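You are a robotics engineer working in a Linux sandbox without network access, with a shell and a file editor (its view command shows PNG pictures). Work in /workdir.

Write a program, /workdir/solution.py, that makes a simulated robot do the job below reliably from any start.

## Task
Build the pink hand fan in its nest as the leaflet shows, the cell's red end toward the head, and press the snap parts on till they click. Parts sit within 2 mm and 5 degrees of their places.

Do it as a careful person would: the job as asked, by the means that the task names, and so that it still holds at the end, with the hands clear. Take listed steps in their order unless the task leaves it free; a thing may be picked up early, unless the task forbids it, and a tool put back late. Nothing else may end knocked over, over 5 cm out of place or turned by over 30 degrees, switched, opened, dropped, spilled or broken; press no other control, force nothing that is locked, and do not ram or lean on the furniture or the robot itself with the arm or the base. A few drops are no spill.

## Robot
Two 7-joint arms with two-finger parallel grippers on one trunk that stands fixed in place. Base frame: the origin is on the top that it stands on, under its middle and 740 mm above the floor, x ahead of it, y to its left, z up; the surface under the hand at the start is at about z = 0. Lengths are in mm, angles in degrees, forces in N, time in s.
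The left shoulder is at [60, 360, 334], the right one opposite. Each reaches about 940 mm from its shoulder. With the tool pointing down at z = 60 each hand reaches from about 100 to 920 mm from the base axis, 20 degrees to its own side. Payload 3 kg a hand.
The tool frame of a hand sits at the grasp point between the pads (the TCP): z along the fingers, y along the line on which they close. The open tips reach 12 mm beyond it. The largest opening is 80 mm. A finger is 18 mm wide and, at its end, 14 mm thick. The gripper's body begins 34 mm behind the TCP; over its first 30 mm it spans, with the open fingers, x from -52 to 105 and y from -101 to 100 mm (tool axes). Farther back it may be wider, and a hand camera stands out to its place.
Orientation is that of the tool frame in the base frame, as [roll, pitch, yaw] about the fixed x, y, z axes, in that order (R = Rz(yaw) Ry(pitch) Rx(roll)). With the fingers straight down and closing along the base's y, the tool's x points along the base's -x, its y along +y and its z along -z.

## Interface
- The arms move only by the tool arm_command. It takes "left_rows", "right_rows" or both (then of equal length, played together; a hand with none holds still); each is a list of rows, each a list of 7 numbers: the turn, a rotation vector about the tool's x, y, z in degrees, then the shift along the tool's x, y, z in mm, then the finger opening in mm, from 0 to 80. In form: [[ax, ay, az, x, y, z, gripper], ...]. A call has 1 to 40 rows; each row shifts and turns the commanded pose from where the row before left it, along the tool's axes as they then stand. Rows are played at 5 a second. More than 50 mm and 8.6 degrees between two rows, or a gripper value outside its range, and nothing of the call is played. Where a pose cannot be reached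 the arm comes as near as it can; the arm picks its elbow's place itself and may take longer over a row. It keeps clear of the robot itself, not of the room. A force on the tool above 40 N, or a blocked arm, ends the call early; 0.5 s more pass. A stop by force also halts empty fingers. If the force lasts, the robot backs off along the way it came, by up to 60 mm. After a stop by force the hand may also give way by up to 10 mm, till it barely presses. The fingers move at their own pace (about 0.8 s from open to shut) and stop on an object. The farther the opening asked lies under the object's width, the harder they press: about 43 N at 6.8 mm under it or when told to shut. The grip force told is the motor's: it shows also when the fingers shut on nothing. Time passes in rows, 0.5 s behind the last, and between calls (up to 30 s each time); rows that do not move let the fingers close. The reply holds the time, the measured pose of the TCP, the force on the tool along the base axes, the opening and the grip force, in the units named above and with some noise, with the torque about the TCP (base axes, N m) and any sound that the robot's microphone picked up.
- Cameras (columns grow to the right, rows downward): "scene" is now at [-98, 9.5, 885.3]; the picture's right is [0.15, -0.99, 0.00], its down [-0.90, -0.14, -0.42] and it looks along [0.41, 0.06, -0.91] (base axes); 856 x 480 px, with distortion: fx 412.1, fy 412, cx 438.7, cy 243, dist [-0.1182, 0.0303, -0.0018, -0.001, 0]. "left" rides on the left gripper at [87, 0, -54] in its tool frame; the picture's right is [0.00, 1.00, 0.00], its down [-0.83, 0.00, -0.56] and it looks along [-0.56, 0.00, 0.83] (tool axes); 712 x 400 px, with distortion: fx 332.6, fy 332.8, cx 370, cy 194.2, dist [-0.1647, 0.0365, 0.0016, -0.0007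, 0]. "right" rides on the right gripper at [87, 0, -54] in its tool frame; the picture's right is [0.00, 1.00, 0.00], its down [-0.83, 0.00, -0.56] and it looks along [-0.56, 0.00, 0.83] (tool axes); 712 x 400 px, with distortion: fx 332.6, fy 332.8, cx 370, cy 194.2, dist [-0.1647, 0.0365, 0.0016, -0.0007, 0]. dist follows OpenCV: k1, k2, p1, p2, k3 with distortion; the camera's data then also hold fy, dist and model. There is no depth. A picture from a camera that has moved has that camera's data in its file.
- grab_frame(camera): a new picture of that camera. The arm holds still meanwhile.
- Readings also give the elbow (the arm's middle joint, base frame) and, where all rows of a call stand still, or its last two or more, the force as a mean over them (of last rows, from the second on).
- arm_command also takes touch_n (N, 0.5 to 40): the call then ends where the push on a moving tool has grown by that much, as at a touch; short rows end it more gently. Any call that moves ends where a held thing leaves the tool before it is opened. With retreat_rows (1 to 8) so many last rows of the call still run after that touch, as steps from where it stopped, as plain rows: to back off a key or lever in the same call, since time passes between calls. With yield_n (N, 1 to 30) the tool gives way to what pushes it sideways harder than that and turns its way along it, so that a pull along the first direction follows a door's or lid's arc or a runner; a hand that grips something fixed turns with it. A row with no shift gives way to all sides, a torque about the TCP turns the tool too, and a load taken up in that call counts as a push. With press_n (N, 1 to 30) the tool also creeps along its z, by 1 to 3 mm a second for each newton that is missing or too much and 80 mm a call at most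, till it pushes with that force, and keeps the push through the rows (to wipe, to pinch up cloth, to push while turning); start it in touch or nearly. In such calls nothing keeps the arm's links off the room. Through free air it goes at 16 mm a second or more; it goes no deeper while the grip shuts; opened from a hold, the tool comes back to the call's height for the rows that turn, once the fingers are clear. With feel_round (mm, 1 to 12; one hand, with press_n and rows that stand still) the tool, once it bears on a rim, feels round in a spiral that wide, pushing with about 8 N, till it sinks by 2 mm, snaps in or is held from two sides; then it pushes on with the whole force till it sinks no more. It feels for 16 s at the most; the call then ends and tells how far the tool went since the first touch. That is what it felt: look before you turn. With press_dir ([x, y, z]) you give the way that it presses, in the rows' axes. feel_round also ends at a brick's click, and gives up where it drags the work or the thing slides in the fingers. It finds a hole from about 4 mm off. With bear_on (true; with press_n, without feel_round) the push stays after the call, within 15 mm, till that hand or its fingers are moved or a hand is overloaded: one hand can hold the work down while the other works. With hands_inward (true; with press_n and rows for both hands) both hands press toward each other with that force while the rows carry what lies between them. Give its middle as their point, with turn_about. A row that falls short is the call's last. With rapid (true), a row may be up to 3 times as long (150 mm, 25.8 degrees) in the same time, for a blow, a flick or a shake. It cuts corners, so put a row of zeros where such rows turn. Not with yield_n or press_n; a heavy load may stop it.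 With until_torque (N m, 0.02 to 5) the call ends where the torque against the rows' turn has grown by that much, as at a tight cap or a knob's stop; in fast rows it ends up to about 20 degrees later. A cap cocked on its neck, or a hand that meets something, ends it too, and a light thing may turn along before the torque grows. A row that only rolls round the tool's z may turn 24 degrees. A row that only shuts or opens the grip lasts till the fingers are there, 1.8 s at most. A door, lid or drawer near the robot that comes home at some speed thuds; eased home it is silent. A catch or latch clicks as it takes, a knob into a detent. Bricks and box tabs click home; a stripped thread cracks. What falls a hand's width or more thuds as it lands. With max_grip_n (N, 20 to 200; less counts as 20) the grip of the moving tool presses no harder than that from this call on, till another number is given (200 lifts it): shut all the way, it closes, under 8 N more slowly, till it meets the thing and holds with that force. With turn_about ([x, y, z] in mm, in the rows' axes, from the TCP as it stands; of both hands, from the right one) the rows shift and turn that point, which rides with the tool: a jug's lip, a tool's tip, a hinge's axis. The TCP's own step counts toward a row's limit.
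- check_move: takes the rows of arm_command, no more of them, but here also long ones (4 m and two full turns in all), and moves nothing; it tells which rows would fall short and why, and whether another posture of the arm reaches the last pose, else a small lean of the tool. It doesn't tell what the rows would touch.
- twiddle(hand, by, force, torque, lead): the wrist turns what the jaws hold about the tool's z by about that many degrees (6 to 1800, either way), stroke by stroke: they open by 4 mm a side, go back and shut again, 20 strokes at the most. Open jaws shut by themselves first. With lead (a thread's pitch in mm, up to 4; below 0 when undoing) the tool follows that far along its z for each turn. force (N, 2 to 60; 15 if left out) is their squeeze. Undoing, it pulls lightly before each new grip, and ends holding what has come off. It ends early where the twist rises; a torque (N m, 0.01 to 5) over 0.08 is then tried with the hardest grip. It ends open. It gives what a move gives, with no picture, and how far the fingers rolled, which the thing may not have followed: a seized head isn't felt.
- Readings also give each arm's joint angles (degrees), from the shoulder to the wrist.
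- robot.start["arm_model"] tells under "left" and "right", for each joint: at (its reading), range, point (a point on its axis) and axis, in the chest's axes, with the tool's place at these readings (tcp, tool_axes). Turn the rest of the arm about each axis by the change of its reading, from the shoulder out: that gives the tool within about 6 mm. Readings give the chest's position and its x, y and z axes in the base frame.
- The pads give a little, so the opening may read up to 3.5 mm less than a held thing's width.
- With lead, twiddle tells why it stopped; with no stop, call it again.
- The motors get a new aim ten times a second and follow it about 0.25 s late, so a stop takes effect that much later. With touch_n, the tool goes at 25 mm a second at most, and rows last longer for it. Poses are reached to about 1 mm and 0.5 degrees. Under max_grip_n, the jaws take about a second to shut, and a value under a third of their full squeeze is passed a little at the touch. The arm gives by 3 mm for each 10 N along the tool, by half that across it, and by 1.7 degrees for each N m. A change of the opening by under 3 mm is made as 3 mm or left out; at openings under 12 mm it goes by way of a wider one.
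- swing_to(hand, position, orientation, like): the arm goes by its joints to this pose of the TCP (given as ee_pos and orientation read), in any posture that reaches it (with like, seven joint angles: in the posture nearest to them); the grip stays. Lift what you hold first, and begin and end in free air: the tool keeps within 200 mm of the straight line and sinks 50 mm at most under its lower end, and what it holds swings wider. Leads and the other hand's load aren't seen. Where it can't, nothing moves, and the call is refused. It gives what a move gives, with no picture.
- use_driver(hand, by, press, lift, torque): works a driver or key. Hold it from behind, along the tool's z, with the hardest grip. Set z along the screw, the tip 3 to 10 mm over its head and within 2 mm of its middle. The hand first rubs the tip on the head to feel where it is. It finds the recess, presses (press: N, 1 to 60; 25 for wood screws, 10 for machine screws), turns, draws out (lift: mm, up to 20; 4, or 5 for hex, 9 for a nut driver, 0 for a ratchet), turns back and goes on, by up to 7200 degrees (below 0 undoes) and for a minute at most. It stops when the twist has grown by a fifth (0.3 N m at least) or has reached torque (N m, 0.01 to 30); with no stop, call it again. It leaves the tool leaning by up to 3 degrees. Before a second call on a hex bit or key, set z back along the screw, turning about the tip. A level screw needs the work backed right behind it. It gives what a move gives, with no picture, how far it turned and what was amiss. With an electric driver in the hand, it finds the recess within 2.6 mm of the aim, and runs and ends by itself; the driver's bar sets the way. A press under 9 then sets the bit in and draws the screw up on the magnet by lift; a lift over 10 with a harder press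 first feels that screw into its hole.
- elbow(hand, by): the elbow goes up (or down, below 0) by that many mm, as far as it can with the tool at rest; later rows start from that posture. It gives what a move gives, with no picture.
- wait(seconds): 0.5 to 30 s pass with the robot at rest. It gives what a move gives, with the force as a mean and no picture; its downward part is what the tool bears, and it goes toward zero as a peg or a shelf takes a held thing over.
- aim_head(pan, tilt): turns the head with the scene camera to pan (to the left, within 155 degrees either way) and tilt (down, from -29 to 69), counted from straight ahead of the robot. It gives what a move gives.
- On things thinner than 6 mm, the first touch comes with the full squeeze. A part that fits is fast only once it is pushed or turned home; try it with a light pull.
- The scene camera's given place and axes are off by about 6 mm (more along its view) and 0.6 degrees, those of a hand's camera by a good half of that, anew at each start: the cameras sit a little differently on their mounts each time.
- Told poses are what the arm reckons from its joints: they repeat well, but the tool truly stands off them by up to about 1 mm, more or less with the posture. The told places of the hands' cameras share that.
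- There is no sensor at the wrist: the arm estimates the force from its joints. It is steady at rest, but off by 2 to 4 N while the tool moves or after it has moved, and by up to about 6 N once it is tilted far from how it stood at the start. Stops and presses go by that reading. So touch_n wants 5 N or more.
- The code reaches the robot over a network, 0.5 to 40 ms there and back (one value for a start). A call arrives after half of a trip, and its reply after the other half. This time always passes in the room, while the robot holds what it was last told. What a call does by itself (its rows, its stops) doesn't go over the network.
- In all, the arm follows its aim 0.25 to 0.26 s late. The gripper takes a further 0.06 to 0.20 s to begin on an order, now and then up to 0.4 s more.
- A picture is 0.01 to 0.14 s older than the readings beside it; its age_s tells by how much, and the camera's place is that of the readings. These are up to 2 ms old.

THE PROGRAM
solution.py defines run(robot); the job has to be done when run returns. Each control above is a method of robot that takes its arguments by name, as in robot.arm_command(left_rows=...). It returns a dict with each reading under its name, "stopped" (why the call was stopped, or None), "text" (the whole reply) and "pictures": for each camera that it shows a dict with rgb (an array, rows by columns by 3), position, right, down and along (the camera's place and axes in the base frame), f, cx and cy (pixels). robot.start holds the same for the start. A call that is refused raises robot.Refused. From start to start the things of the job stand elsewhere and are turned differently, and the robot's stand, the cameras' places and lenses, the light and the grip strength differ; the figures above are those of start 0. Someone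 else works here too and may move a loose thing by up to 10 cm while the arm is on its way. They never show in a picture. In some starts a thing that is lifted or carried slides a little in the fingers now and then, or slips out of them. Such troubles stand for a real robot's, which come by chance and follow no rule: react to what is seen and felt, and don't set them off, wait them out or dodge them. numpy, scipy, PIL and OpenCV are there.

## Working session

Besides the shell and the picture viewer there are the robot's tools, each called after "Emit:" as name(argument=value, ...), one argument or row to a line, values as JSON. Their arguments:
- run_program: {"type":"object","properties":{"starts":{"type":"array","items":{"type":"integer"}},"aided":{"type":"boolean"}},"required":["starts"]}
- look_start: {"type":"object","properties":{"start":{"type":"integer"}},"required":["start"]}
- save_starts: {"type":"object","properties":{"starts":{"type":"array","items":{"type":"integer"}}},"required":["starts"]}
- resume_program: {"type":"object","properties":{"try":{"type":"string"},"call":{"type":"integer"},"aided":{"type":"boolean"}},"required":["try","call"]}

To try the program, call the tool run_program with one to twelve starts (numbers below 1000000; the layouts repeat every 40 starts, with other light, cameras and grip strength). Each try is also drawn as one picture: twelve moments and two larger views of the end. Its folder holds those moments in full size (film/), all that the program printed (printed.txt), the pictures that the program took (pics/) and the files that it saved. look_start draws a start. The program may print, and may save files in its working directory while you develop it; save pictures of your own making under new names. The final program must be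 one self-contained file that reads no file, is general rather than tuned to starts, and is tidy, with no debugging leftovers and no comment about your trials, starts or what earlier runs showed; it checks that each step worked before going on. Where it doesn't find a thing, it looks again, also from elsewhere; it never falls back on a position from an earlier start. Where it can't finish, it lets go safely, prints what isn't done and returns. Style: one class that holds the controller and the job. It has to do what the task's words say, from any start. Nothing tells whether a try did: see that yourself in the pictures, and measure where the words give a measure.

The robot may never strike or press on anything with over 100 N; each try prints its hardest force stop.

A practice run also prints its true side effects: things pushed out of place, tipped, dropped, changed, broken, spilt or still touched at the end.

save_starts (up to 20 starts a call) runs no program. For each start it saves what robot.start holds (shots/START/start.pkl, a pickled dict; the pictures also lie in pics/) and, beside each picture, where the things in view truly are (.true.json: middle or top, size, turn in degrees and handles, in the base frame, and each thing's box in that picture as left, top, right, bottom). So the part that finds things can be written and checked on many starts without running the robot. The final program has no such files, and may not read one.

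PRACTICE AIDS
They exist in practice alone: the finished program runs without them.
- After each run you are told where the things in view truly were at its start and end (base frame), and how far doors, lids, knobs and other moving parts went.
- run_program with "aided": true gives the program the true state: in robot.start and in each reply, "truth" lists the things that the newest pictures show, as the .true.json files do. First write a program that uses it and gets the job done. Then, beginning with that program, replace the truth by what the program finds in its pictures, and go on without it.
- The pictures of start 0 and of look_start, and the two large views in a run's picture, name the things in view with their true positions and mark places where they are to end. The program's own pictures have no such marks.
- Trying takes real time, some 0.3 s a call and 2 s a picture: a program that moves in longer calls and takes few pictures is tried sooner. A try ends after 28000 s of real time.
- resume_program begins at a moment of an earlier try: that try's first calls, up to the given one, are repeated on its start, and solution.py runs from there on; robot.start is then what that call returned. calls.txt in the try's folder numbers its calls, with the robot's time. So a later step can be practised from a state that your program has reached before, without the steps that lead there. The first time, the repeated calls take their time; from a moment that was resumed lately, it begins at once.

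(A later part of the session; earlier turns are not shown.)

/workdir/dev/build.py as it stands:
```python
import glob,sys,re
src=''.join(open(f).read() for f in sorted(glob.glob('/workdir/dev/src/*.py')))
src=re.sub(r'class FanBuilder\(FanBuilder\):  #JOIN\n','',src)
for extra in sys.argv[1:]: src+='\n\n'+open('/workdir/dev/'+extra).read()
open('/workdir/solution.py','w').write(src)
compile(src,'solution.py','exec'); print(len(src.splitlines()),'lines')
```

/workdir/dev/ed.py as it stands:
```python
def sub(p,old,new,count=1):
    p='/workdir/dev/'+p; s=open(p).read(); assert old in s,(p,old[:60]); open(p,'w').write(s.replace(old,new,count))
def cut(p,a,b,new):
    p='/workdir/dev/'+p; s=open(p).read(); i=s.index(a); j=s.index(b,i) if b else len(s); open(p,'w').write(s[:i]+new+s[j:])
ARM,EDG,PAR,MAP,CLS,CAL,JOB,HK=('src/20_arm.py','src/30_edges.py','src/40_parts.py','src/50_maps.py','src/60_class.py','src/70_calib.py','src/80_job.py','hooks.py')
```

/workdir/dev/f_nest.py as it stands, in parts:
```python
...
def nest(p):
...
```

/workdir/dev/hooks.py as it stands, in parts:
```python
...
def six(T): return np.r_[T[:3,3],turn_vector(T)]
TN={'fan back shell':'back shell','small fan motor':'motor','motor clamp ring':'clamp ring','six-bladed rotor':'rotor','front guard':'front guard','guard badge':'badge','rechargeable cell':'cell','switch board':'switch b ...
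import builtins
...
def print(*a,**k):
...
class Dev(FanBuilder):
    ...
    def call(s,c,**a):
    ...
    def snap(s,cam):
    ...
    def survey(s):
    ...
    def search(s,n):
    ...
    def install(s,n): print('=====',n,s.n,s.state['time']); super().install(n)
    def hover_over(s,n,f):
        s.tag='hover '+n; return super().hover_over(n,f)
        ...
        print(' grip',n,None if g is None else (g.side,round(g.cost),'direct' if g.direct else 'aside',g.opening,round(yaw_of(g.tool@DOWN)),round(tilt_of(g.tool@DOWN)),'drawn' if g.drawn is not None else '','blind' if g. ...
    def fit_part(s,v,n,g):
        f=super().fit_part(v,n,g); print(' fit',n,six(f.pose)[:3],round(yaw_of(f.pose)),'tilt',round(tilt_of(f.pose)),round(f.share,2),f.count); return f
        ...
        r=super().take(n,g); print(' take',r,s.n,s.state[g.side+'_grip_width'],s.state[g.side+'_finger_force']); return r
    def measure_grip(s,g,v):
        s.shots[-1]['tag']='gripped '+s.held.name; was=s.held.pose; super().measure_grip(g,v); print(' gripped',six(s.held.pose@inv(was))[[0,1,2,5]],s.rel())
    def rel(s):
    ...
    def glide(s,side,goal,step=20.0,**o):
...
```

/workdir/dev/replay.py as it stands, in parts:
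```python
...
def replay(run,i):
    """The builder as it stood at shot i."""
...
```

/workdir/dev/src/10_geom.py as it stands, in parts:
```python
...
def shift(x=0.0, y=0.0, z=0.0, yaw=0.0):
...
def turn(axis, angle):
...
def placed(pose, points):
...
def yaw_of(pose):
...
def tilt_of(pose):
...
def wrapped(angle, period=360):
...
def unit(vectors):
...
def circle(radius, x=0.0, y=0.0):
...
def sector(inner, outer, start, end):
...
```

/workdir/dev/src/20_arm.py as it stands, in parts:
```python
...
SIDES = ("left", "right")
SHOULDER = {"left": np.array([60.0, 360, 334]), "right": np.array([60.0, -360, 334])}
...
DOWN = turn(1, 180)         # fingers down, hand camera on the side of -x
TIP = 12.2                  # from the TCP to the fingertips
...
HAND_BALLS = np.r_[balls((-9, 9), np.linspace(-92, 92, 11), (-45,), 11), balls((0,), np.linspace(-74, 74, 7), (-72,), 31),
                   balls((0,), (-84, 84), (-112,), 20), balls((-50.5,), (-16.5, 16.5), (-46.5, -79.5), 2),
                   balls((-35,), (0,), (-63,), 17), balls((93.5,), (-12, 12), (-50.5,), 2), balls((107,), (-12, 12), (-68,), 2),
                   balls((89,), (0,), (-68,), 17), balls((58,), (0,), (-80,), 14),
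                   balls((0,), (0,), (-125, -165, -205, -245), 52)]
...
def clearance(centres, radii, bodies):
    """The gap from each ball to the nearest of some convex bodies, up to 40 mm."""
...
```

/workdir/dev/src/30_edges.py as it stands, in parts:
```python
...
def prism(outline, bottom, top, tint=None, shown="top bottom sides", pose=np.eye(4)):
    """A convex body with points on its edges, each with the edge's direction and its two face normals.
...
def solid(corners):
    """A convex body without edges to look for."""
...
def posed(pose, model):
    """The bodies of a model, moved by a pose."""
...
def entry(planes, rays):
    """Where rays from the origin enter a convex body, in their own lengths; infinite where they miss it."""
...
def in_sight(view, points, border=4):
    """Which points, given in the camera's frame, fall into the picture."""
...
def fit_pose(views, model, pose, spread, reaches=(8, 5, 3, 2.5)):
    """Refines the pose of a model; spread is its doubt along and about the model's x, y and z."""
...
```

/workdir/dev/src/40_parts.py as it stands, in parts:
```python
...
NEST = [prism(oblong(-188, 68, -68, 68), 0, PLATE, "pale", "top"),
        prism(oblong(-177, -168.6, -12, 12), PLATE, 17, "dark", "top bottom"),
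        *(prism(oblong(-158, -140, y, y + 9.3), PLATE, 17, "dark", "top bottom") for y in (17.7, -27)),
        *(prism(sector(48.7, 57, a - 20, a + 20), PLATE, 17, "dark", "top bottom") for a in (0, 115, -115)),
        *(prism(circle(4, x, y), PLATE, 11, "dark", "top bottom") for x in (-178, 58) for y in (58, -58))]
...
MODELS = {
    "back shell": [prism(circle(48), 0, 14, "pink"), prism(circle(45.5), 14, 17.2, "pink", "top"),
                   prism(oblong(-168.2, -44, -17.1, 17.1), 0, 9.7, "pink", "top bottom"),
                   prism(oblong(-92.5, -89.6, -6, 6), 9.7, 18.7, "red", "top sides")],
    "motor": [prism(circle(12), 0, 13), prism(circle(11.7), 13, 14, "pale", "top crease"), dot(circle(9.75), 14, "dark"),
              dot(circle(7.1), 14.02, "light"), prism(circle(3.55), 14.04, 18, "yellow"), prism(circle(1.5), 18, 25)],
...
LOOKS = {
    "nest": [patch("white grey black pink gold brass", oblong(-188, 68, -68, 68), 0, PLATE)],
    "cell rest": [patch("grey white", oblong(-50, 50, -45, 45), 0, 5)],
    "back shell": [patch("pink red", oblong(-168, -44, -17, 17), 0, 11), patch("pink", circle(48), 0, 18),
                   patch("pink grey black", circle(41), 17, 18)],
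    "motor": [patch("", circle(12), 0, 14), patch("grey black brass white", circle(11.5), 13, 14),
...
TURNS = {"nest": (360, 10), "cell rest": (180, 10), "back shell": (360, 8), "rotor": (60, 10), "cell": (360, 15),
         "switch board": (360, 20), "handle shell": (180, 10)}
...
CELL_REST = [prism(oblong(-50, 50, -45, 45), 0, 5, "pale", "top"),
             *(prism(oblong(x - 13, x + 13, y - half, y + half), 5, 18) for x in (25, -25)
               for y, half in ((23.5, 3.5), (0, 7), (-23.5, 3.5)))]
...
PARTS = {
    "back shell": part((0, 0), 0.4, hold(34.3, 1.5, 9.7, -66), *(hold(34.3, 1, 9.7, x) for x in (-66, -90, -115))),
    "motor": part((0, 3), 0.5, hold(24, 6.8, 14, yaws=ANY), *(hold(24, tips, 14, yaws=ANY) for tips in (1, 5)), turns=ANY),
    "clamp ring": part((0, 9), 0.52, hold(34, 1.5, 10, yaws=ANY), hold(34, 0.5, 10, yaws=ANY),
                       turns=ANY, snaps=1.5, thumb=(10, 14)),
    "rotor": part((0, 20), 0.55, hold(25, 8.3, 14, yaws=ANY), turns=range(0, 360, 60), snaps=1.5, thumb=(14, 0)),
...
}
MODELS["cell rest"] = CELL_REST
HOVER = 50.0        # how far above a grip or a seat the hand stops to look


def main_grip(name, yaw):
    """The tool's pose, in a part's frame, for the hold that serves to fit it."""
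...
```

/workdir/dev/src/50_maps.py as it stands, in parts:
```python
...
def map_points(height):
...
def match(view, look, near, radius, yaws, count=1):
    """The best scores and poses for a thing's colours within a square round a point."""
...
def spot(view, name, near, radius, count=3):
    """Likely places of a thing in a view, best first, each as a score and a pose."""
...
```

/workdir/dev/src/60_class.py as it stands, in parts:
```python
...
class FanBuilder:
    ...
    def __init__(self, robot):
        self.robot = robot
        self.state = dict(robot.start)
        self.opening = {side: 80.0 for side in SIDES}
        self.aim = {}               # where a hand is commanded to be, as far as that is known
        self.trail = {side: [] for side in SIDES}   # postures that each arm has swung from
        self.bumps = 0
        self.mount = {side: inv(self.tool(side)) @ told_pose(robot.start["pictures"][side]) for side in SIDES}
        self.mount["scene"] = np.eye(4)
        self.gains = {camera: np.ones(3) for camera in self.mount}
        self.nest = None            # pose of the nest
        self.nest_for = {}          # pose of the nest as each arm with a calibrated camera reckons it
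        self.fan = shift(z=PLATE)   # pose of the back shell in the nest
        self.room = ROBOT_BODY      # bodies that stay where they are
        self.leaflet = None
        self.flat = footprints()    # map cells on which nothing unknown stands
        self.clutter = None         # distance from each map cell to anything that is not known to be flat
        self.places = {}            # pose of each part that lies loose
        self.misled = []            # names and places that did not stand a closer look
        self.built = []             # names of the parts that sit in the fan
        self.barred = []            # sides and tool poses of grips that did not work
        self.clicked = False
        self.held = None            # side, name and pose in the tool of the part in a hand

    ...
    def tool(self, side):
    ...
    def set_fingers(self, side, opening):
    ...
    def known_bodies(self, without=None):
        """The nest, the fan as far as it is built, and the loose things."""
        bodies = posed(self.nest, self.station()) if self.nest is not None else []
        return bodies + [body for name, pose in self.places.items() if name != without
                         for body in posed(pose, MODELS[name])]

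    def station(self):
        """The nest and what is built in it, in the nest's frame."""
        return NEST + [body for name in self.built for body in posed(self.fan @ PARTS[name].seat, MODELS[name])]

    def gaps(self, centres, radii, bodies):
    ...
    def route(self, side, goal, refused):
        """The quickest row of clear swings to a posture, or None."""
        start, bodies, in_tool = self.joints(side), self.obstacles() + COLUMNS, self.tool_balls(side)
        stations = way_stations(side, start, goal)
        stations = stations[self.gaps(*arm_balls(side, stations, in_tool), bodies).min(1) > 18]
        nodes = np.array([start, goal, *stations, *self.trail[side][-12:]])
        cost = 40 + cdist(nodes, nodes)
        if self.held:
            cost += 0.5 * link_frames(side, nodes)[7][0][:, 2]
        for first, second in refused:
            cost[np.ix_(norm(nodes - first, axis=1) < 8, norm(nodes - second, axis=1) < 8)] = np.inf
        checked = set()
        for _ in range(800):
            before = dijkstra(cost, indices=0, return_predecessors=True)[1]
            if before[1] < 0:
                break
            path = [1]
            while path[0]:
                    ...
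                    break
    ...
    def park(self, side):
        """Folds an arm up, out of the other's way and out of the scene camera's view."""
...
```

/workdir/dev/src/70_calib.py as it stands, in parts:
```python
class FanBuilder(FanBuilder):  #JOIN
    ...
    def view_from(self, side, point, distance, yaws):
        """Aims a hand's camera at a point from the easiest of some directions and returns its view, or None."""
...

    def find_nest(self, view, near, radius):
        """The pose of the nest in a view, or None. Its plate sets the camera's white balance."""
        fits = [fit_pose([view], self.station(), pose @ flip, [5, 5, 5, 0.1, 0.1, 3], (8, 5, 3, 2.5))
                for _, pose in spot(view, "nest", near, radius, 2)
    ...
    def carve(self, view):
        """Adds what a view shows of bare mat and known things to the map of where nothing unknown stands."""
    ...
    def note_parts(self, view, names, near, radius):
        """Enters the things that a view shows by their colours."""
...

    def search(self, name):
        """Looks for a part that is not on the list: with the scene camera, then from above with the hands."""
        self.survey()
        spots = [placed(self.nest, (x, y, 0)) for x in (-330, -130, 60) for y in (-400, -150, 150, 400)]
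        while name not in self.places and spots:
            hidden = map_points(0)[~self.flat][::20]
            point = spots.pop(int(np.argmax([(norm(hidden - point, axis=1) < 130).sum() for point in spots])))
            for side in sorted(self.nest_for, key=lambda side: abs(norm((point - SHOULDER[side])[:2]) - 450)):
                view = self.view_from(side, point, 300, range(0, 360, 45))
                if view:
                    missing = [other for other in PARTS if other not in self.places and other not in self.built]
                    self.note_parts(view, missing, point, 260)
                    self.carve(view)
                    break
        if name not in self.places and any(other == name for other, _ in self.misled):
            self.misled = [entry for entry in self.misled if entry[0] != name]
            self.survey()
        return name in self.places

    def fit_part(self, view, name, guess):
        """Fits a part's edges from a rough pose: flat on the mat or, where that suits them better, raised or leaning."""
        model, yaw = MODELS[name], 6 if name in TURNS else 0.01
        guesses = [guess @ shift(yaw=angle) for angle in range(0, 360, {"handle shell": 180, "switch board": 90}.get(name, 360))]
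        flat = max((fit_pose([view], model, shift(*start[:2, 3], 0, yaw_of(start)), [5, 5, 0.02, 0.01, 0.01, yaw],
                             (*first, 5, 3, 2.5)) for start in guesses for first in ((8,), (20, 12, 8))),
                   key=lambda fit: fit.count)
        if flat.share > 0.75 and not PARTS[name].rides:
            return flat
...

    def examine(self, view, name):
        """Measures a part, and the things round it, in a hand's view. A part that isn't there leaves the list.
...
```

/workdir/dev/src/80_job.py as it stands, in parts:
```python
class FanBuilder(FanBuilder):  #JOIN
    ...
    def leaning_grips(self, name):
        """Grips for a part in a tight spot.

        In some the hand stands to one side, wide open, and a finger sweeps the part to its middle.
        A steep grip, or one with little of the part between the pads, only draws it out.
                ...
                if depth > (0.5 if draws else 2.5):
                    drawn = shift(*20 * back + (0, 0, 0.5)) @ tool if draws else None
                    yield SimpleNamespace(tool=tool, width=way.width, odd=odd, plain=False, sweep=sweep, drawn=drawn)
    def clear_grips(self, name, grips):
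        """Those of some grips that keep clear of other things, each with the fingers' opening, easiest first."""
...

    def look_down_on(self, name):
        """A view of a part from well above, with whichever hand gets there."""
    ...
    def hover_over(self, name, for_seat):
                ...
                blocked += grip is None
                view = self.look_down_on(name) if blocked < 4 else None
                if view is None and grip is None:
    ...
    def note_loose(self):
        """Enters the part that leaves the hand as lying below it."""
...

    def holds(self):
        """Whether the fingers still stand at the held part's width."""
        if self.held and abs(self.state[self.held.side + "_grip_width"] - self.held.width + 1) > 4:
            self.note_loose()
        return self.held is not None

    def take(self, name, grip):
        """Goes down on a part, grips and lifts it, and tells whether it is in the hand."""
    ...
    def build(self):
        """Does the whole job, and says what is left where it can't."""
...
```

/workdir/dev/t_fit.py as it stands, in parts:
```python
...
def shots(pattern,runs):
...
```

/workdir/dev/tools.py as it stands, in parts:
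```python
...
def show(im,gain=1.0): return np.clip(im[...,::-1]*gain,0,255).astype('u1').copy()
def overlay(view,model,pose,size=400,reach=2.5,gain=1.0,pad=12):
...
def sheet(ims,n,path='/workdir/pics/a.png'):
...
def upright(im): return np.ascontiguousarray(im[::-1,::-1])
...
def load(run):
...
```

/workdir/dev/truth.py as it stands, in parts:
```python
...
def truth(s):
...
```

```bash
cd /workdir/dev; cat > mkresume.py <<'E'
"""mkresume.py RUN TAG [K] [STOP_AFTER]: hook that restores the state at the K-th shot with that tag and goes on"""
from lib import *
S=load(sys.argv[1]); k=int(sys.argv[3]) if len(sys.argv)>3 else 0; i=[i for i,v in enumerate(S) if v.tag==sys.argv[2]][k]; v=S[i]
last=sys.argv[4] if len(sys.argv)>4 else 'push button'
mount={c:[u for u in S[:i+1] if u.camera==c][-1].mount.tolist() for c in ('left','right','scene')}
log=open(glob.glob(f'/workdir/runs/{sys.argv[1]}*/log.txt')[0]).read()
import re
gains={m[1]:[float(x) for x in m[2].split()] for m in re.finditer(r'calib (\w+) .*\[([^\]]*)\] [\d.]+\n',log)}
open('resume.py','w').write(f'''
class Resumed(Dev):
    def get_bearings(s):
        s.mount={{c:np.array(m) for c,m in {mount}.items()}}; s.gains.update({{c:np.array(g) for c,g in {gains}.items()}})
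        s.nest=np.array({v.nest.tolist()}); s.nest_for={{c:np.array(m) for c,m in { {c:m.tolist() for c,m in v.nest_for.items()} }.items()}}; s.fan=np.array({v.fan.tolist()}); s.built={v.built}
        s.opening={{c:float(min(80,round(s.state[c+'_grip_width']))) for c in SIDES}}
        s.places={{n:np.array(p) for n,p in { {n:p.tolist() for n,p in v.places.items()} }.items()}}
        s.room=[solid(np.array(c)) for c in {[b.corners.round(1).tolist() for b in v.room]}]; s.leaflet=np.array({v.leaflet.tolist()})
        for c in SIDES: s.park(c)
        view=s.snap('scene'); s.find_nest(view,s.nest[:3,3],50)
    def rise(s,side): pass
    def calibrate(s,side): pass
    def clear_the_way(s): PREPARE(s)
    def install(s,n):
        if n not in s.built and list(PARTS).index(n)<=list(PARTS).index({last!r}): super().install(n)
def PREPARE(s): pass
def run(robot):
    start=dict(robot.start); pics={{}}
    for c in ('left','right','scene'):
        r=robot.grab_frame(camera=c); pics.update(r['pictures']); start.update(r)
    start['pictures']=pics
    class R:
        def __getattr__(s,k): return start if k=='start' else getattr(robot,k)
    x=Resumed(R()); t=time.time()
    try: x.build()
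    finally: pickle.dump(x.shots,open('shots.pkl','wb')); print('real',round(time.time()-t),'cpu',round(time.process_time()))
''')
print(v.built,v.time,gains)
E
python - <<'E'
from ed import *
# hollow shell for collisions
sub(PAR,'''MODELS["cell rest"] = CELL_REST
''','''MODELS["cell rest"] = CELL_REST
# What fingers have to keep clear of: the back shell's head is a bowl.
SOLIDS = {**MODELS, "back shell": [prism(circle(48), 0, 4), *MODELS["back shell"][2:],
                                   *(prism(sector(46, 48, a, a + 45), 0, 17.2) for a in range(0, 360, 45))]}
''')
sub(CLS,'''        bodies = posed(self.nest, self.station()) if self.nest is not None else []
        return bodies + [body for name, pose in self.places.items() if name != without
                         for body in posed(pose, MODELS[name])]

    def station(self):
        """The nest and what is built in it, in the nest's frame."""
        return NEST + [body for name in self.built for body in posed(self.fan @ PARTS[name].seat, MODELS[name])]
''','''        bodies = posed(self.nest, self.station(SOLIDS)) if self.nest is not None else []
        return bodies + [body for name, pose in self.places.items() if name != without
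                         for body in posed(pose, MODELS[name])]

    def station(self, models):
        """The nest and what is built in it, in the nest's frame."""
        return NEST + [body for name in self.built for body in posed(self.fan @ PARTS[name].seat, models[name])]
''')
sub(CAL,'self.station(), pose @ flip','self.station(MODELS), pose @ flip')
sub(CLS,'''        self.built = []  ''','''        self.slipped = set()        # names of parts that have slipped from a hand
        self.built = []  ''')
sub(CLS,'''                    if self.held:
                        self.note_loose()
                        return False
''','''                    if self.held:
                        self.note_slip()
                        return False
''')
sub(JOB,'''    def holds(self):
        """Whether the fingers still stand at the held part's width."""
        if self.held and abs(self.state[self.held.side + "_grip_width"] - self.held.width + 1) > 4:
            self.note_loose()
''','''    def note_slip(self):
        self.slipped.add(self.held.name)
        self.note_loose()

    def holds(self):
        """Whether the fingers still stand at the held part's width."""
        if self.held and abs(self.state[self.held.side + "_grip_width"] - self.held.width + 1) > 4:
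            self.note_slip()
''')
cut(CAL,'    def search(self, name):','    def fit_part(','''    def search(self, name):
        """Looks for a part that is not on the list: with the scene camera, then from above with the hands."""
        self.survey()
        missed = [place for other, place in self.misled if other == name]
        first = missed[:2] + [placed(self.nest, (-60, 0, 0))] * (name in self.slipped)
        spots = [placed(self.nest, (x, y, 0)) for x in (-330, -130, 60, 230) for y in (-380, -150, 150, 380)
                 if x < 100 or abs(y) > 200]
        while name not in self.places and spots:
            hidden = map_points(0)[~self.flat][::20]
            unseen = [(norm(hidden - point, axis=1) < 130).sum() for point in spots]
            point = first.pop(0) if first else spots.pop(int(np.argmax(unseen)))
            view = self.look_down_on(point, (300, 220))
            if view:
                missing = [other for other in PARTS if other not in self.places and other not in self.built]
                self.note_parts(view, missing, point, 260)
                fit = None if name in self.places else self.identify(view, name, shift(*point), 200)
                if fit and fit.share > 0.7 and all(norm(place - fit.pose[:3, 3]) > 25 for place in missed):
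                    self.places[name] = fit.pose
                self.carve(view)
        if name not in self.places and missed:
            self.misled = [entry for entry in self.misled if entry[0] != name]
            self.survey()
        return name in self.places

''')
cut(CAL,'    def examine(self, view, name):',None,'''    def depth_in_plate(self, name, pose, height):
        """How far the point at some height under a part's middle lies inside the nest's plate."""
        point = placed(pose, (PARTS[name].main.x, 0, 0)) + (0, 0, height)
        return -clearance(point[None], 0.0, posed(self.nest, NEST[:1]))[0]

    def identify(self, view, name, believed, radius):
        """The best fit of a part's edges at its likely places round a pose, or None.

        A part that has slipped from a hand is also sought on top of the nest and the fan.
        """
        leads = spot(view, name, believed[:3, 3] * (1, 1, 0), radius, 2)
        for height in range(10, 51, 8) if name in self.slipped else ():
            leads += [lead for lead in spot(view, name, placed(self.nest, (-60, 0, height)), 130, 1)
                      if self.depth_in_plate(name, lead[1], 5 - height) > -10]
        leads = sorted(leads, key=lambda lead: -lead[0])[:3] + match(view, LOOKS[name], believed[:3, 3], 2, [yaw_of(believed)])
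        rated = []
        for score, guess in (lead for lead in leads if lead[0] > 0.5 * PARTS[name].least):
            fit = self.fit_part(view, name, guess)
            if fit.share > 0.4 and fit.count > 20 and self.depth_in_plate(name, fit.pose, 2.5) < 1:
                rated.append((score * fit.share ** 2, fit))
                if fit.share > 0.75:
                    break
        return max(rated, key=lambda option: option[0], default=(0, None))[1]

    def examine(self, view, name):
        """Measures a part, and the things round it, in a hand's view. A part that isn't there leaves the list.

        Tells whether the measure is sure: a good fit, or one that bears out what was believed.
        """
        believed = self.places.pop(name)
        for other, pose in self.places.items():
            if tilt_of(pose) < 1 and in_sight(view, placed(inv(view.pose), pose[:3, 3]), 20):
                fit = fit_pose([view], MODELS[other], pose, [4, 4, 0.02, 0.01, 0.01, 3 if other in TURNS else 0.01])
                if fit.share > 0.6 and fit.count > 25:
                    self.places[other] = fit.pose
        fit, steady = self.identify(view, name, believed, 130), False
        if fit:
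            change = inv(believed) @ fit.pose
            turned = abs(wrapped(yaw_of(change), 360 if name == "handle shell" else TURNS.get(name, (1,))[0]))
            steady = norm(change[:3, 3]) < 3.5 and max(turned, tilt_of(change)) < 6
        if steady or (fit and fit.share > 0.5):
            self.places[name] = fit.pose
        else:
            self.misled.append((name, believed[:3, 3]))
        self.carve(view)
        return name in self.places and (steady or fit.share > 0.7)
''')
cut(JOB,'    def look_down_on(self, name):','    def hover_over(','')
sub(CAL,'''    def find_nest(self''','''    def look_down_on(self, point, distances):
        """A view of a point from well above, with whichever hand gets there, or None."""
        sides = sorted(self.nest_for, key=lambda side: abs(norm((point - SHOULDER[side])[:2]) - 450))
        views = (self.view_from(side, point, distance, range(0, 360, 45)) for distance in distances for side in sides)
        return next(filter(None, views), None)

    def find_nest(self''')
sub(JOB,"view = self.look_down_on(name) if blocked < 4 else None","view = self.look_down_on(self.places[name][:3, 3], (200, 280)) if blocked < 4 else None")
E
grep -n "def sector" -A5 src/10_geom.py; python build.py hooks.py; cat lib.py | head; cat > t_ex.py <<'E'
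"""examine on recorded hover shots: old vs new"""
from t_fit import *
import multiprocessing as mp
def one(run):
    out=[]
    for _,i,name,v in shots(sys.argv[1],[run]):
        if name not in v.places: continue
        b=FanBuilder.__new__(FanBuilder); b.nest=v.nest; b.fan=v.fan; b.built=v.built; b.places={name:v.places[name]}; b.misled=[]; b.carve=lambda v:0; b.room=[]; b.slipped={name} if 'slip' in sys.argv else set()
        fits=[]; f0=b.fit_part
        def fp(*a): f=f0(*a); fits.append(f); return f
        b.fit_part=fp; t0=time.time(); ok=b.examine(v,name); t=v.truth[name]; F=[(round(float(f.share),2),int(f.count)) for f in fits]
        if name in b.places:
            p=b.places[name]; mid=np.concatenate([x.corners for x in MODELS[name]]); c=placed(p,(mid.max(0)+mid.min(0))/2)
            e=c-t['centre']; bad=norm(e[:2])>3.5 or abs(e[2])>2.5
            out.append((bad or not ok,f"{run} {i} {name} z {t['centre'][2]} tilt {t['tilt']} {round(tilt_of(p))} err {e.round(1)} sure {ok} {F}",time.time()-t0))
        else: out.append((True,f"{run} {i} {name} NOT FOUND {t['centre']} believed {v.places[name][:3,3].round()} {F}",time.time()-t0))
    return out
runs=sorted(r.split('/')[-2] for k in sys.argv[2:] for r in glob.glob(f'/workdir/runs/{k}*/shots.pkl'))
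R=sum(mp.Pool(2).map(one,runs),[])
for bad,l,_ in R:
    if bad: print(l)
print(len(R),'shots',np.mean([r[2] for r in R]))
E
OMP_NUM_THREADS=1 timeout 570 python t_ex.py . 027
```

```text
72:def sector(inner, outer, start, end):
73-    angles = np.radians(np.linspace(start, end, 9))
74-    arc = np.c_[np.cos(angles), np.sin(angles)]
75-    return np.r_[outer * arc, inner * arc[::-1]]
76-
1675 lines
import glob,pickle,json,sys,time
for _f in sorted(glob.glob('/workdir/dev/src/*.py')): exec(compile(open(_f).read(),_f,'exec'))
exec(open('/workdir/dev/tools.py').read())
from truth import *
027_start121 8 back shell z 10.0 tilt 0 0 err [ 1.2  0.7 -0.6] sure False [(0.66, 103), (0.2, 36), (0.66, 103)]
027_start121 25 badge z 5.0 tilt 0 15 err [-116.8   70.9    3.4] sure True [(0.54, 40), (1.0, 74)]
027_start125 12 back shell NOT FOUND [255.0, 537.0, 10.0] believed [317. 546.   0.] [(0.45, 67), (0.15, 35), (0.45, 67)]
027_start130 35 badge z 5.0 tilt 0 0 err [ 3.5 -0.4  0.1] sure True [(0.49, 36), (0.49, 36), (0.49, 36)]
027_start141 10 switch board NOT FOUND [363.0, 457.0, 10.0] believed [284. 410.  -0.] [(0.33, 22), (0.13, 3)]
027_start141 22 clamp ring z 5.0 tilt 0 1 err [0.1 0.2 3.5] sure True [(0.87, 104)]
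027_start141 50 handle shell z 9.0 tilt 0 0 err [ 0.7 -0.2 -0.3] sure False [(0.62, 56), (0.59, 53), (0.62, 56)]
027_start152 41 clamp ring z 5.0 tilt 0 2 err [ 0.4 -0.4  4.2] sure True [(0.92, 110)]
027_start174 13 back shell z 10.0 tilt 0 0 err [ 0.3 -0.  -0.6] sure False [(0.58, 82), (0.09, 20), (0.58, 82)]
027_start174 43 handle shell z 9.0 tilt 0 0 err [-0.4  0.4 -0.3] sure False [(0.7, 63), (0.54, 49), (0.7, 63)]
191 shots 0.6107150484754152
```

```bash
cd /workdir/dev; cat > x1.py <<'E'
from replay import *
ims=[]
v=load('027_start121')[25]; print(v.truth['badge'],six(v.places['badge'])); print([(round(float(s),2),six(p)[[0,1,5]]) for s,p in spot(v,'badge',v.places['badge'][:3,3],130,2)]); ims.append(cv2.resize(upright(show(v.rgb,1.1)),(700,350)))
v=load('027_start125')[12]; ims.append(cv2.resize(upright(show(v.rgb,1.1)),(700,350)))
row=[]
for run,i in (('027_start141',22),('027_start152',41)):
    v=load(run)[i]; name='clamp ring'; b=FanBuilder.__new__(FanBuilder); t=np.r_[v.truth[name]['centre'][:2],0]
    f=fit_pose([v],MODELS[name],shift(*t),[5,5,.02,.01,.01,.01]); print(f.share,f.count,six(f.pose)); row.append(overlay(v,MODELS[name],f.pose,350,gain=2))
    f=b.fit_part(v,name,shift(*t)); print(f.share,f.count,six(f.pose)); row.append(overlay(v,MODELS[name],f.pose,350,gain=2))
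ims+=[np.hstack(row[:2]),np.hstack(row[2:])]
sheet(ims,2)
E
python x1.py
```

```text
{'name': 'guard badge', 'centre': [58.0, 188.0, 5.0], 'size': [36.0, 36.0, 10.0], 'yaw': -56.0, 'tilt': 0, 'foot_top_z': [0.0, 10.0]} [ 59.26 188.12   0.01   0.     0.     0.  ]
[(0.97, array([ 59.26, 186.12,   0.  ])), (0.71, array([-62.74, 262.12,   0.  ]))]
0.6 72 [63.67 83.55  0.    0.   -0.   -0.  ]
0.8666666666666667 104 [63.03 83.13  3.49 -1.12  0.45  0.07]
0.6083333333333333 73 [ 14.53 -83.19   0.     0.     0.    -0.  ]
0.9083333333333333 109 [ 15.51 -83.4    4.22   0.47  -1.58  -0.07]
```

View /workdir/pics/a.png

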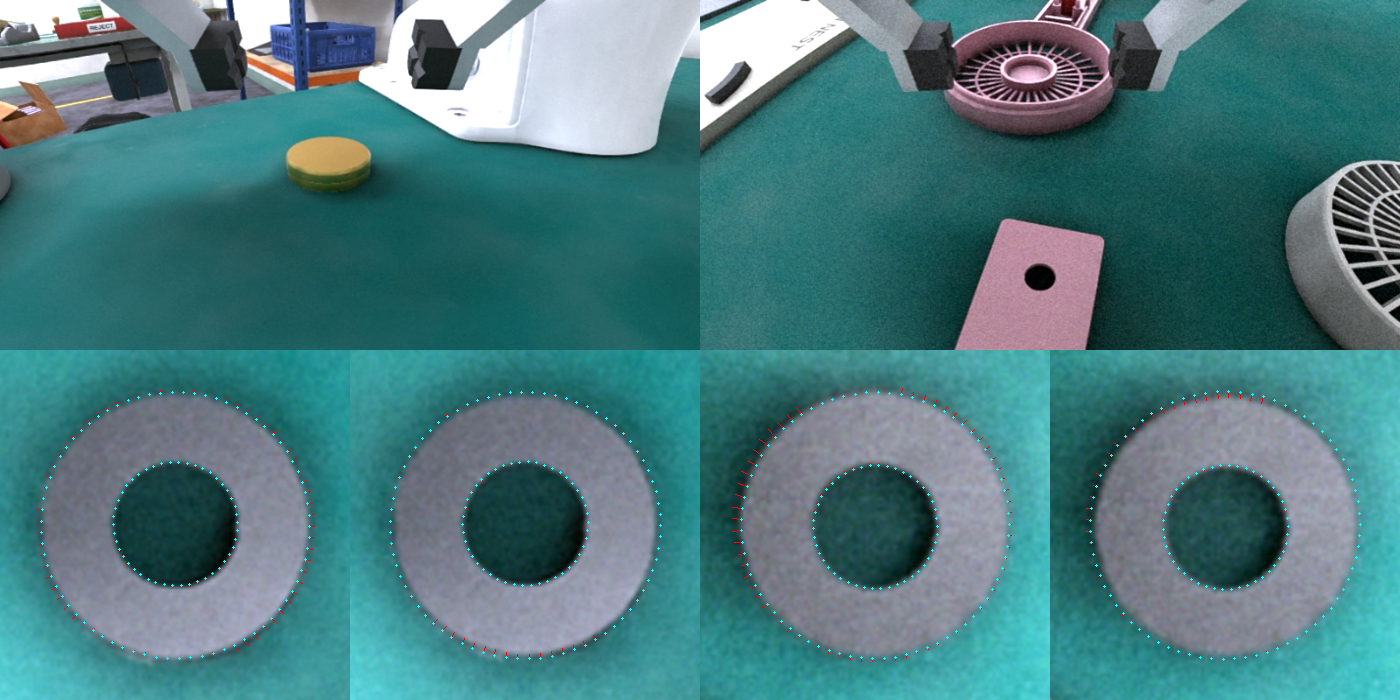

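```bash
cd /workdir/dev; python - <<'E'
from lib import *
import collections
C=collections.Counter()
for s in range(40):
    for n,t in truth(s).items() if isinstance(truth(s),dict) else []:
        if isinstance(t,dict) and (t['foot_top_z'][0]>0.6 or t['tilt']>2): C[n]+=1
print(C)
from ed import *
cut(CAL,'        leads = sorted(leads, key=lambda lead: -lead[0])[:3] + match','    def examine(','''        leads.sort(key=lambda lead: -lead[0])
        close = sum(score > 0.85 * leads[0][0] for score, _ in leads[:3])
        hunch = match(view, LOOKS[name], believed[:3, 3], 2, [yaw_of(believed)])
        rated = []
        for group in (leads[:close] + hunch, leads[close:3]):
            for score, guess in (lead for lead in group if lead[0] > 0.5 * PARTS[name].least):
                fit = self.fit_part(view, name, guess)
                if fit.share > 0.4 and fit.count > 20 and self.depth_in_plate(name, fit.pose, 2.5) < 1:
                    if fit.share > 0.75:
                        return fit
                    rated.append((score * fit.share ** 2, fit))
            if rated:
                return max(rated, key=lambda option: option[0])[1]
        return None

''')
sub(CAL,"if flat.share > 0.75 and not PARTS[name].rides:","if flat.share > 0.5 and not (PARTS[name].rides or name in self.slipped or guess[2, 3] > 2):")
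E
OMP_NUM_THREADS=1 timeout 570 python t_ex.py . 027 026 025
```

```text
Counter({'cell': 18, 'board': 10})
025_start101 43 handle shell z 9.0 tilt 0 20 err [15.6 18.4 -0.8] sure False [(0.59, 53), (0.31, 28)]
025_start107 9 back shell z 10.0 tilt 0 0 err [ 1.4 -0.3 -0.6] sure False [(0.65, 103), (0.65, 103)]
025_start113 14 switch board NOT FOUND [372.0, -518.0, 10.0] believed [ 322. -439.   -0.] [(0.24, 16), (0.2, 15)]
025_start81 37 handle shell NOT FOUND [156.0, 733.0, 9.0] believed [335. 598.   0.] []
026_start134 12 switch board NOT FOUND [392.0, -140.0, 20.0] believed [ 394. -144.    0.] [(0.25, 21), (0.26, 21), (0.22, 19)]
026_start140 13 back shell z 10.0 tilt 0 0 err [111.9 -32.6  -0.6] sure True [(0.71, 120)]
026_start155 26 front guard z 16.0 tilt 0 0 err [ 0.7 -0.1  0.2] sure False [(0.67, 163)]
027_start121 8 back shell z 10.0 tilt 0 0 err [ 1.2  0.7 -0.6] sure False [(0.66, 103), (0.66, 103)]
027_start125 12 back shell NOT FOUND [255.0, 537.0, 10.0] believed [317. 546.   0.] [(0.45, 67), (0.45, 67)]
027_start130 35 badge z 5.0 tilt 0 0 err [ 3.5 -0.4  0.1] sure True [(0.49, 36), (0.49, 36), (0.49, 36)]
027_start141 10 switch board NOT FOUND [363.0, 457.0, 10.0] believed [284. 410.  -0.] [(0.33, 22), (0.13, 3)]
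027_start141 50 handle shell z 9.0 tilt 0 0 err [ 0.7 -0.2 -0.3] sure False [(0.62, 56), (0.62, 56)]
027_start174 13 back shell z 10.0 tilt 0 0 err [ 0.3 -0.  -0.6] sure False [(0.58, 82), (0.58, 82)]
027_start174 43 handle shell z 9.0 tilt 0 0 err [-0.4  0.4 -0.3] sure False [(0.7, 63), (0.7, 63)]
563 shots 0.47532831585004953
```

```bash
cd /workdir/dev
cat > x1.py <<'E'
from replay import *
ims=[]
for run,i,name in (('026_start140',13,'back shell'),('025_start101',43,'handle shell')):
    S=load(run); v=S[i]; print(v.truth[name]['centre'],S[i+1].truth[name]['centre'],six(v.places[name])[[0,1,5]]); ims.append(upright(show(v.rgb,1.1)))
sheet(ims,2)
E
python x1.py; dev_tl=./tl; ./tl 026 140 "===== back" 8 150; ./tl 025 101 "===== handle" 10 150
```

```text
[232.0, 142.0, 10.0] [232.0, 142.0, 10.0] [376.95 145.57  -5.33]
[177.0, 657.0, 9.0] [177.0, 657.0, 9.0] [ 205.14  691.2  -127.67]
===== back shell 66 110.0
 grip back shell ('right', 71, 'direct', 49.3, -5, 0, '', '', [64, 29, 0, 122, 0, 28, 69]) 0.2
 fit back shell [292.12 139.95   0.02] 150 tilt 0 0.72 121
 grip back shell ('right', 40, 'direct', 49.3, 150, 0, '', '', [58, 27, 0, 127, 0, 26, -91]) 0.2
 fit back shell [292.22 139.96   0.02] -2 tilt 0 0.83 93
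 grip back shell ('right', 62, 'direct', 49.3, -2, 0, '', '', [70, 25, 2, 131, -2, 24, 75]) 0.2
 fit back shell [292.62 139.89   0.03] -2 tilt 0 0.78 113
 grip back shell ('right', 16, 'direct', 49.3, -2, 0, '', '', [73, 25, -1, 131, 1, 24, 73]) 0.1
===== handle shell 392 559.4
 grip handle shell ('left', 637, 'aside', 43, 63, 28, '', '', [-67, 19, 1, 137, -2, 51, -1]) 1.3
 fit handle shell [183.7  666.19   0.  ] -128 tilt 0 0.42 31
 fit handle shell [205.14 691.2    3.6 ] -128 tilt 5 0.52 43
 unsure handle shell True
 grip handle shell ('left', 476, 'aside', 49, 52, 5, '', '', [-126, 13, 51, 160, -19, 15, -5]) 0.1
 fit handle shell [194.98 673.65  -0.02] 52 tilt 20 0.59 53
 unsure handle shell True
 grip handle shell ('left', 533, 'aside', 49, 52, 20, '', '', [-144, 20, 61, 159, 0, 21, -31]) 0.1
 fit handle shell [177.27 657.04   0.01] -128 tilt 0 0.78 70
```

View /workdir/pics/a.png

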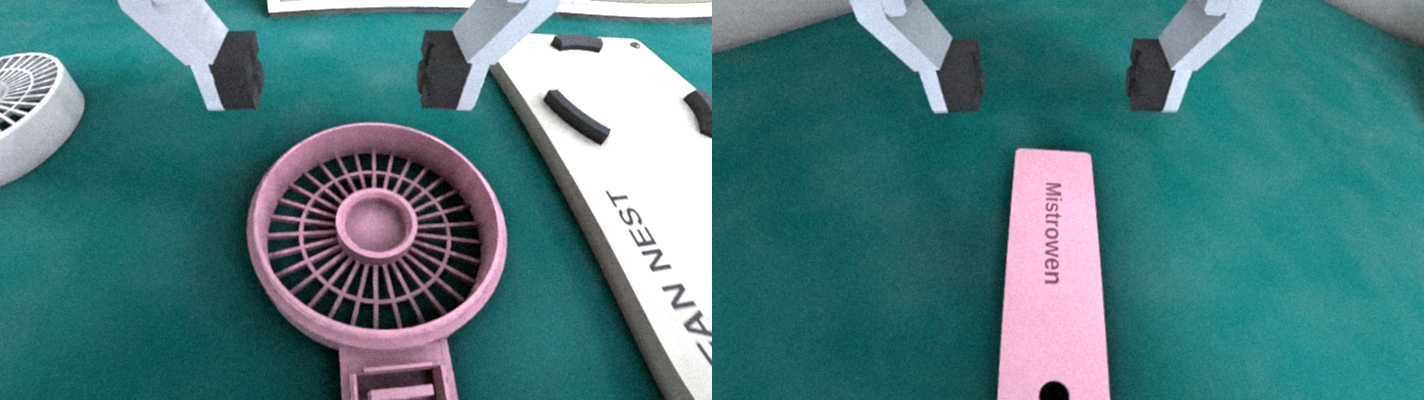

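```bash
cd /workdir/dev; python - <<'E'
from ed import *
cut(JOB,'    def take(self, name, grip):','    def measure_grip(','''    def reach(self, grip):
        """Feels its way down to a grip and tells whether the hand got there."""
        if all(self.glide(grip.side, grip.tool @ shift(z=-rise), 5, touch_n=8) for rise in (32, 6)):
            self.glide(grip.side, grip.tool, 2, touch_n=8)
        return norm(self.tool(grip.side)[:3, 3] - grip.tool[:3, 3]) < 3

    def pinch(self, name, grip):
        """Shuts the fingers on a part and tells whether it is between them."""
        self.set_fingers(grip.side, 0)
        in_hand = inv(self.tool(grip.side)) @ grip.part
        in_hand[1, 3] -= placed(in_hand, placed(inv(grip.part) @ grip.tool, (0, 0, TIP)))[1]
        self.held = SimpleNamespace(side=grip.side, name=name, pose=in_hand, width=grip.width)
        return self.holds()

    def take(self, name, grip):
        """Grips and lifts a part, or only shifts it where the grip is meant for that. Tells whether it is in the hand."""
        side = grip.side
        if not (self.reach(grip) and (grip.sweep or self.pinch(name, grip))):
            self.set_fingers(side, grip.opening)
            self.barred.append((side, grip.tool))
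        elif grip.sweep:
            openings = np.arange(grip.width + 4, grip.opening, 4.0)[::-1]
            self.call("arm_command", **{side + "_rows": [[0] * 6 + [opening] for opening in openings.tolist()]})
            self.set_fingers(side, grip.width + 15)
            self.places[name] = grip.part
        elif grip.drawn is not None:
            self.glide(side, grip.drawn, 3, touch_n=8)
            self.note_loose()
            self.set_fingers(side, grip.opening)
        else:
            del self.places[name]
            if grip.direct:
                self.measure_grip(grip, self.snap(side))
        for goal in (self.tool(side) @ shift(z=-30), grip.hover):
            self.glide(side, goal, 10)
        return self.holds()

''')
sub(JOB,"a finger sweeps the part to its middle.","a finger only sweeps the part to its middle.")
sub(JOB,"drawn = shift(*20 * back + (0, 0, 0.5)) @ tool if draws else None","drawn = shift(*20 * back + (0, 0, 0.5)) @ tool if draws and not sweep else None")
E
python mkresume.py 027_start180 "hover push button" 0; cd ..; python dev/build.py hooks.py resume.py; cd dev; cat > x1.py <<'E'
from replay import *
S=load('027_start180'); i=[i for i,v in enumerate(S) if v.tag=='hover push button'][0]
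b,S=replay('027_start180',i); name='push button'; b.places[name]=shift(153.1,-296.6)
G=b.clear_grips(name,b.leaning_grips(name))
for g in G[:14]:
    p=placed(inv(g.tool),(153.1,-296.6,9)); u=unit(np.r_[153.1,-296.6,0]-SHOULDER['right']*(1,1,0))
    print(round(g.cost),round(yaw_of(g.tool@DOWN)),round(tilt_of(g.tool@DOWN)),g.sweep,'top in tool',p.round(1),'r after',round(norm((placed(g.tool,(0,0,TIP))-SHOULDER['right'])[:2]),1), round(norm((np.r_[153.1,-296.6,0]+g.sweep*g.tool[:3,1]-SHOULDER['right'])[:2]),1))
print(len(G))
E
python x1.py
```

```text
['back shell', 'motor', 'clamp ring', 'rotor', 'front guard', 'badge', 'cell', 'switch board', 'handle shell'] 552.2 {'left': [1.02, 1.0, 1.05], 'right': [0.96, 1.0, 1.09]}
1720 lines
341 -166 28 -24.5 top in tool [-7.6 24.5 10.7] r after 128.4 123.2
353 -166 28 -24.5 top in tool [-7.6 24.5 10.7] r after 128.4 123.2
2
```

```bash
cd /workdir/dev; grep -n "def finger_balls" -A8 src/20_arm.py; cat > x1.py <<'E'
from lib import *
# button at (R,0); column at origin radius 103. For each orientation: finger's inner face is tangent to the button at height 6, pad reaching `m` beyond the tangent line
H=HAND_BALLS; out=[]
for pitch in range(-56,57,4):
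  for roll in range(-32,33,4):
    for skew in range(-50,51,5):
      for base in (0,180):
        T=shift(yaw=base+skew)@DOWN@turn(1,pitch)@turn(0,roll)
        for f in (1,-1):
            # pad corners of finger f (inner face y=40f, outer 54f), other finger too
            tips=placed(T,np.array([[x,y*s,12] for x in (-9,9) for y in (39.5,53.5) for s in (1,-1)]))
            z0=0.7-tips[:,2].min()
            if (placed(T,H[:,:3])[:,2]-H[:,3]+z0).min()<2.5: continue
            n=unit(-f*T[:3,1]*(1,1,0))           # push direction
            t=np.array([-n[1],n[0],0]); t*=-np.sign(t[0])     # along the pad toward the column
            pad=placed(T,np.array([[x,39.5*f,z] for x in np.linspace(-9,9,19) for z in np.linspace(-6,12,19)]))+(0,0,z0)
            low=pad[pad[:,2]<7]
            if not len(low): continue
            far=low[(low@t).argmax()]
            if np.ptp(low@t)<6: continue
            c=(far-3*t+7.5*n)*(1,1,0)           # button centre rel. to TCP
            P=placed(T,H[:,:3])-c; P[:,2]=0
            for R in np.arange(85,135,1.):
                if (norm(P+(R,0,0),axis=1)-H[:,3]).min()>104: break
            out.append((R,base,skew,pitch,roll,f,n[0]))
out=np.array(out); out=out[np.argsort(out[:,0]-10*out[:,6])]
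print(out[:12]); o=out[out[:,6]>-0.01]; print(o[np.argsort(o[:,0])][:12]); o=o[o[:,4]==0]; print(o[np.argsort(o[:,0])][:8]); o=out[out[:,6]>0.25]; print(o[np.argsort(o[:,0])][:8])
E
python x1.py
```

```text
69:def finger_balls(opening):
70-    """The fingers as balls (x, y, z, radius) in the tool frame."""
71-    half = opening / 2
72-    one = np.r_[balls((-6, 0, 6), (half + 3, half + 11), (TIP - 3, 0), 3), balls((-4, 4), (half + 17,), (-14,), 7),
73-                balls((-4, 4), (half + 30,), (-30,), 9)]
74-    return np.r_[one, one * (1, -1, 1, 1)]
75-
76-
77-# The gripper's body, the block at its back, the hand camera on its stalk, and the wrist.
[[105.     0.    35.    52.     4.     1.     0.62]
 [105.     0.   -35.    52.    -4.    -1.     0.62]
 [108.     0.   -35.    52.    -8.    -1.     0.66]
 [108.     0.    35.    52.     8.     1.     0.66]
 [107.     0.   -30.    52.    -4.    -1.     0.55]
 [107.     0.    30.    52.     4.     1.     0.55]
 [108.     0.   -40.    48.     0.    -1.     0.64]
 [108.     0.    40.    48.     0.     1.     0.64]
 [109.     0.    40.    52.     4.     1.     0.68]
 [109.     0.   -40.    52.    -4.    -1.     0.68]
 [108.     0.   -35.    48.     0.    -1.     0.57]
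 [108.     0.    35.    48.     0.     1.     0.57]]
[[105.     0.    35.    52.     4.     1.     0.62]
 [105.     0.   -35.    52.    -4.    -1.     0.62]
 [107.     0.    30.    52.     4.     1.     0.55]
 [107.     0.   -30.    52.    -4.    -1.     0.55]
 [108.     0.    35.    52.     8.     1.     0.66]
 [108.     0.   -35.    52.    -8.    -1.     0.66]
 [108.     0.   -40.    48.     0.    -1.     0.64]
 [108.     0.    40.    48.     0.     1.     0.64]
 [108.     0.    35.    48.     0.     1.     0.57]
 [108.     0.   -35.    48.     0.    -1.     0.57]
 [108.     0.    20.    56.   -24.    -1.     0.  ]
 [108.     0.   -20.    56.    24.     1.     0.  ]]
[[108.     0.   -40.    48.     0.    -1.     0.64]
 [108.     0.    40.    48.     0.     1.     0.64]
 [108.     0.   -35.    48.     0.    -1.     0.57]
 [108.     0.    35.    48.     0.     1.     0.57]
 [109.   180.   -30.   -32.     0.     1.     0.5 ]
 [109.   180.    30.   -32.     0.    -1.     0.5 ]
 [110.     0.   -30.    48.     0.    -1.     0.5 ]
 [110.     0.    30.    48.     0.     1.     0.5 ]]
[[105.     0.    35.    52.     4.     1.     0.62]
 [105.     0.   -35.    52.    -4.    -1.     0.62]
 [107.     0.   -30.    52.    -4.    -1.     0.55]
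 [107.     0.    30.    52.     4.     1.     0.55]
 [108.     0.    40.    48.     0.     1.     0.64]
 [108.     0.   -40.    48.     0.    -1.     0.64]
 [108.     0.   -35.    52.    -8.    -1.     0.66]
 [108.     0.    35.    52.     8.     1.     0.66]]
```

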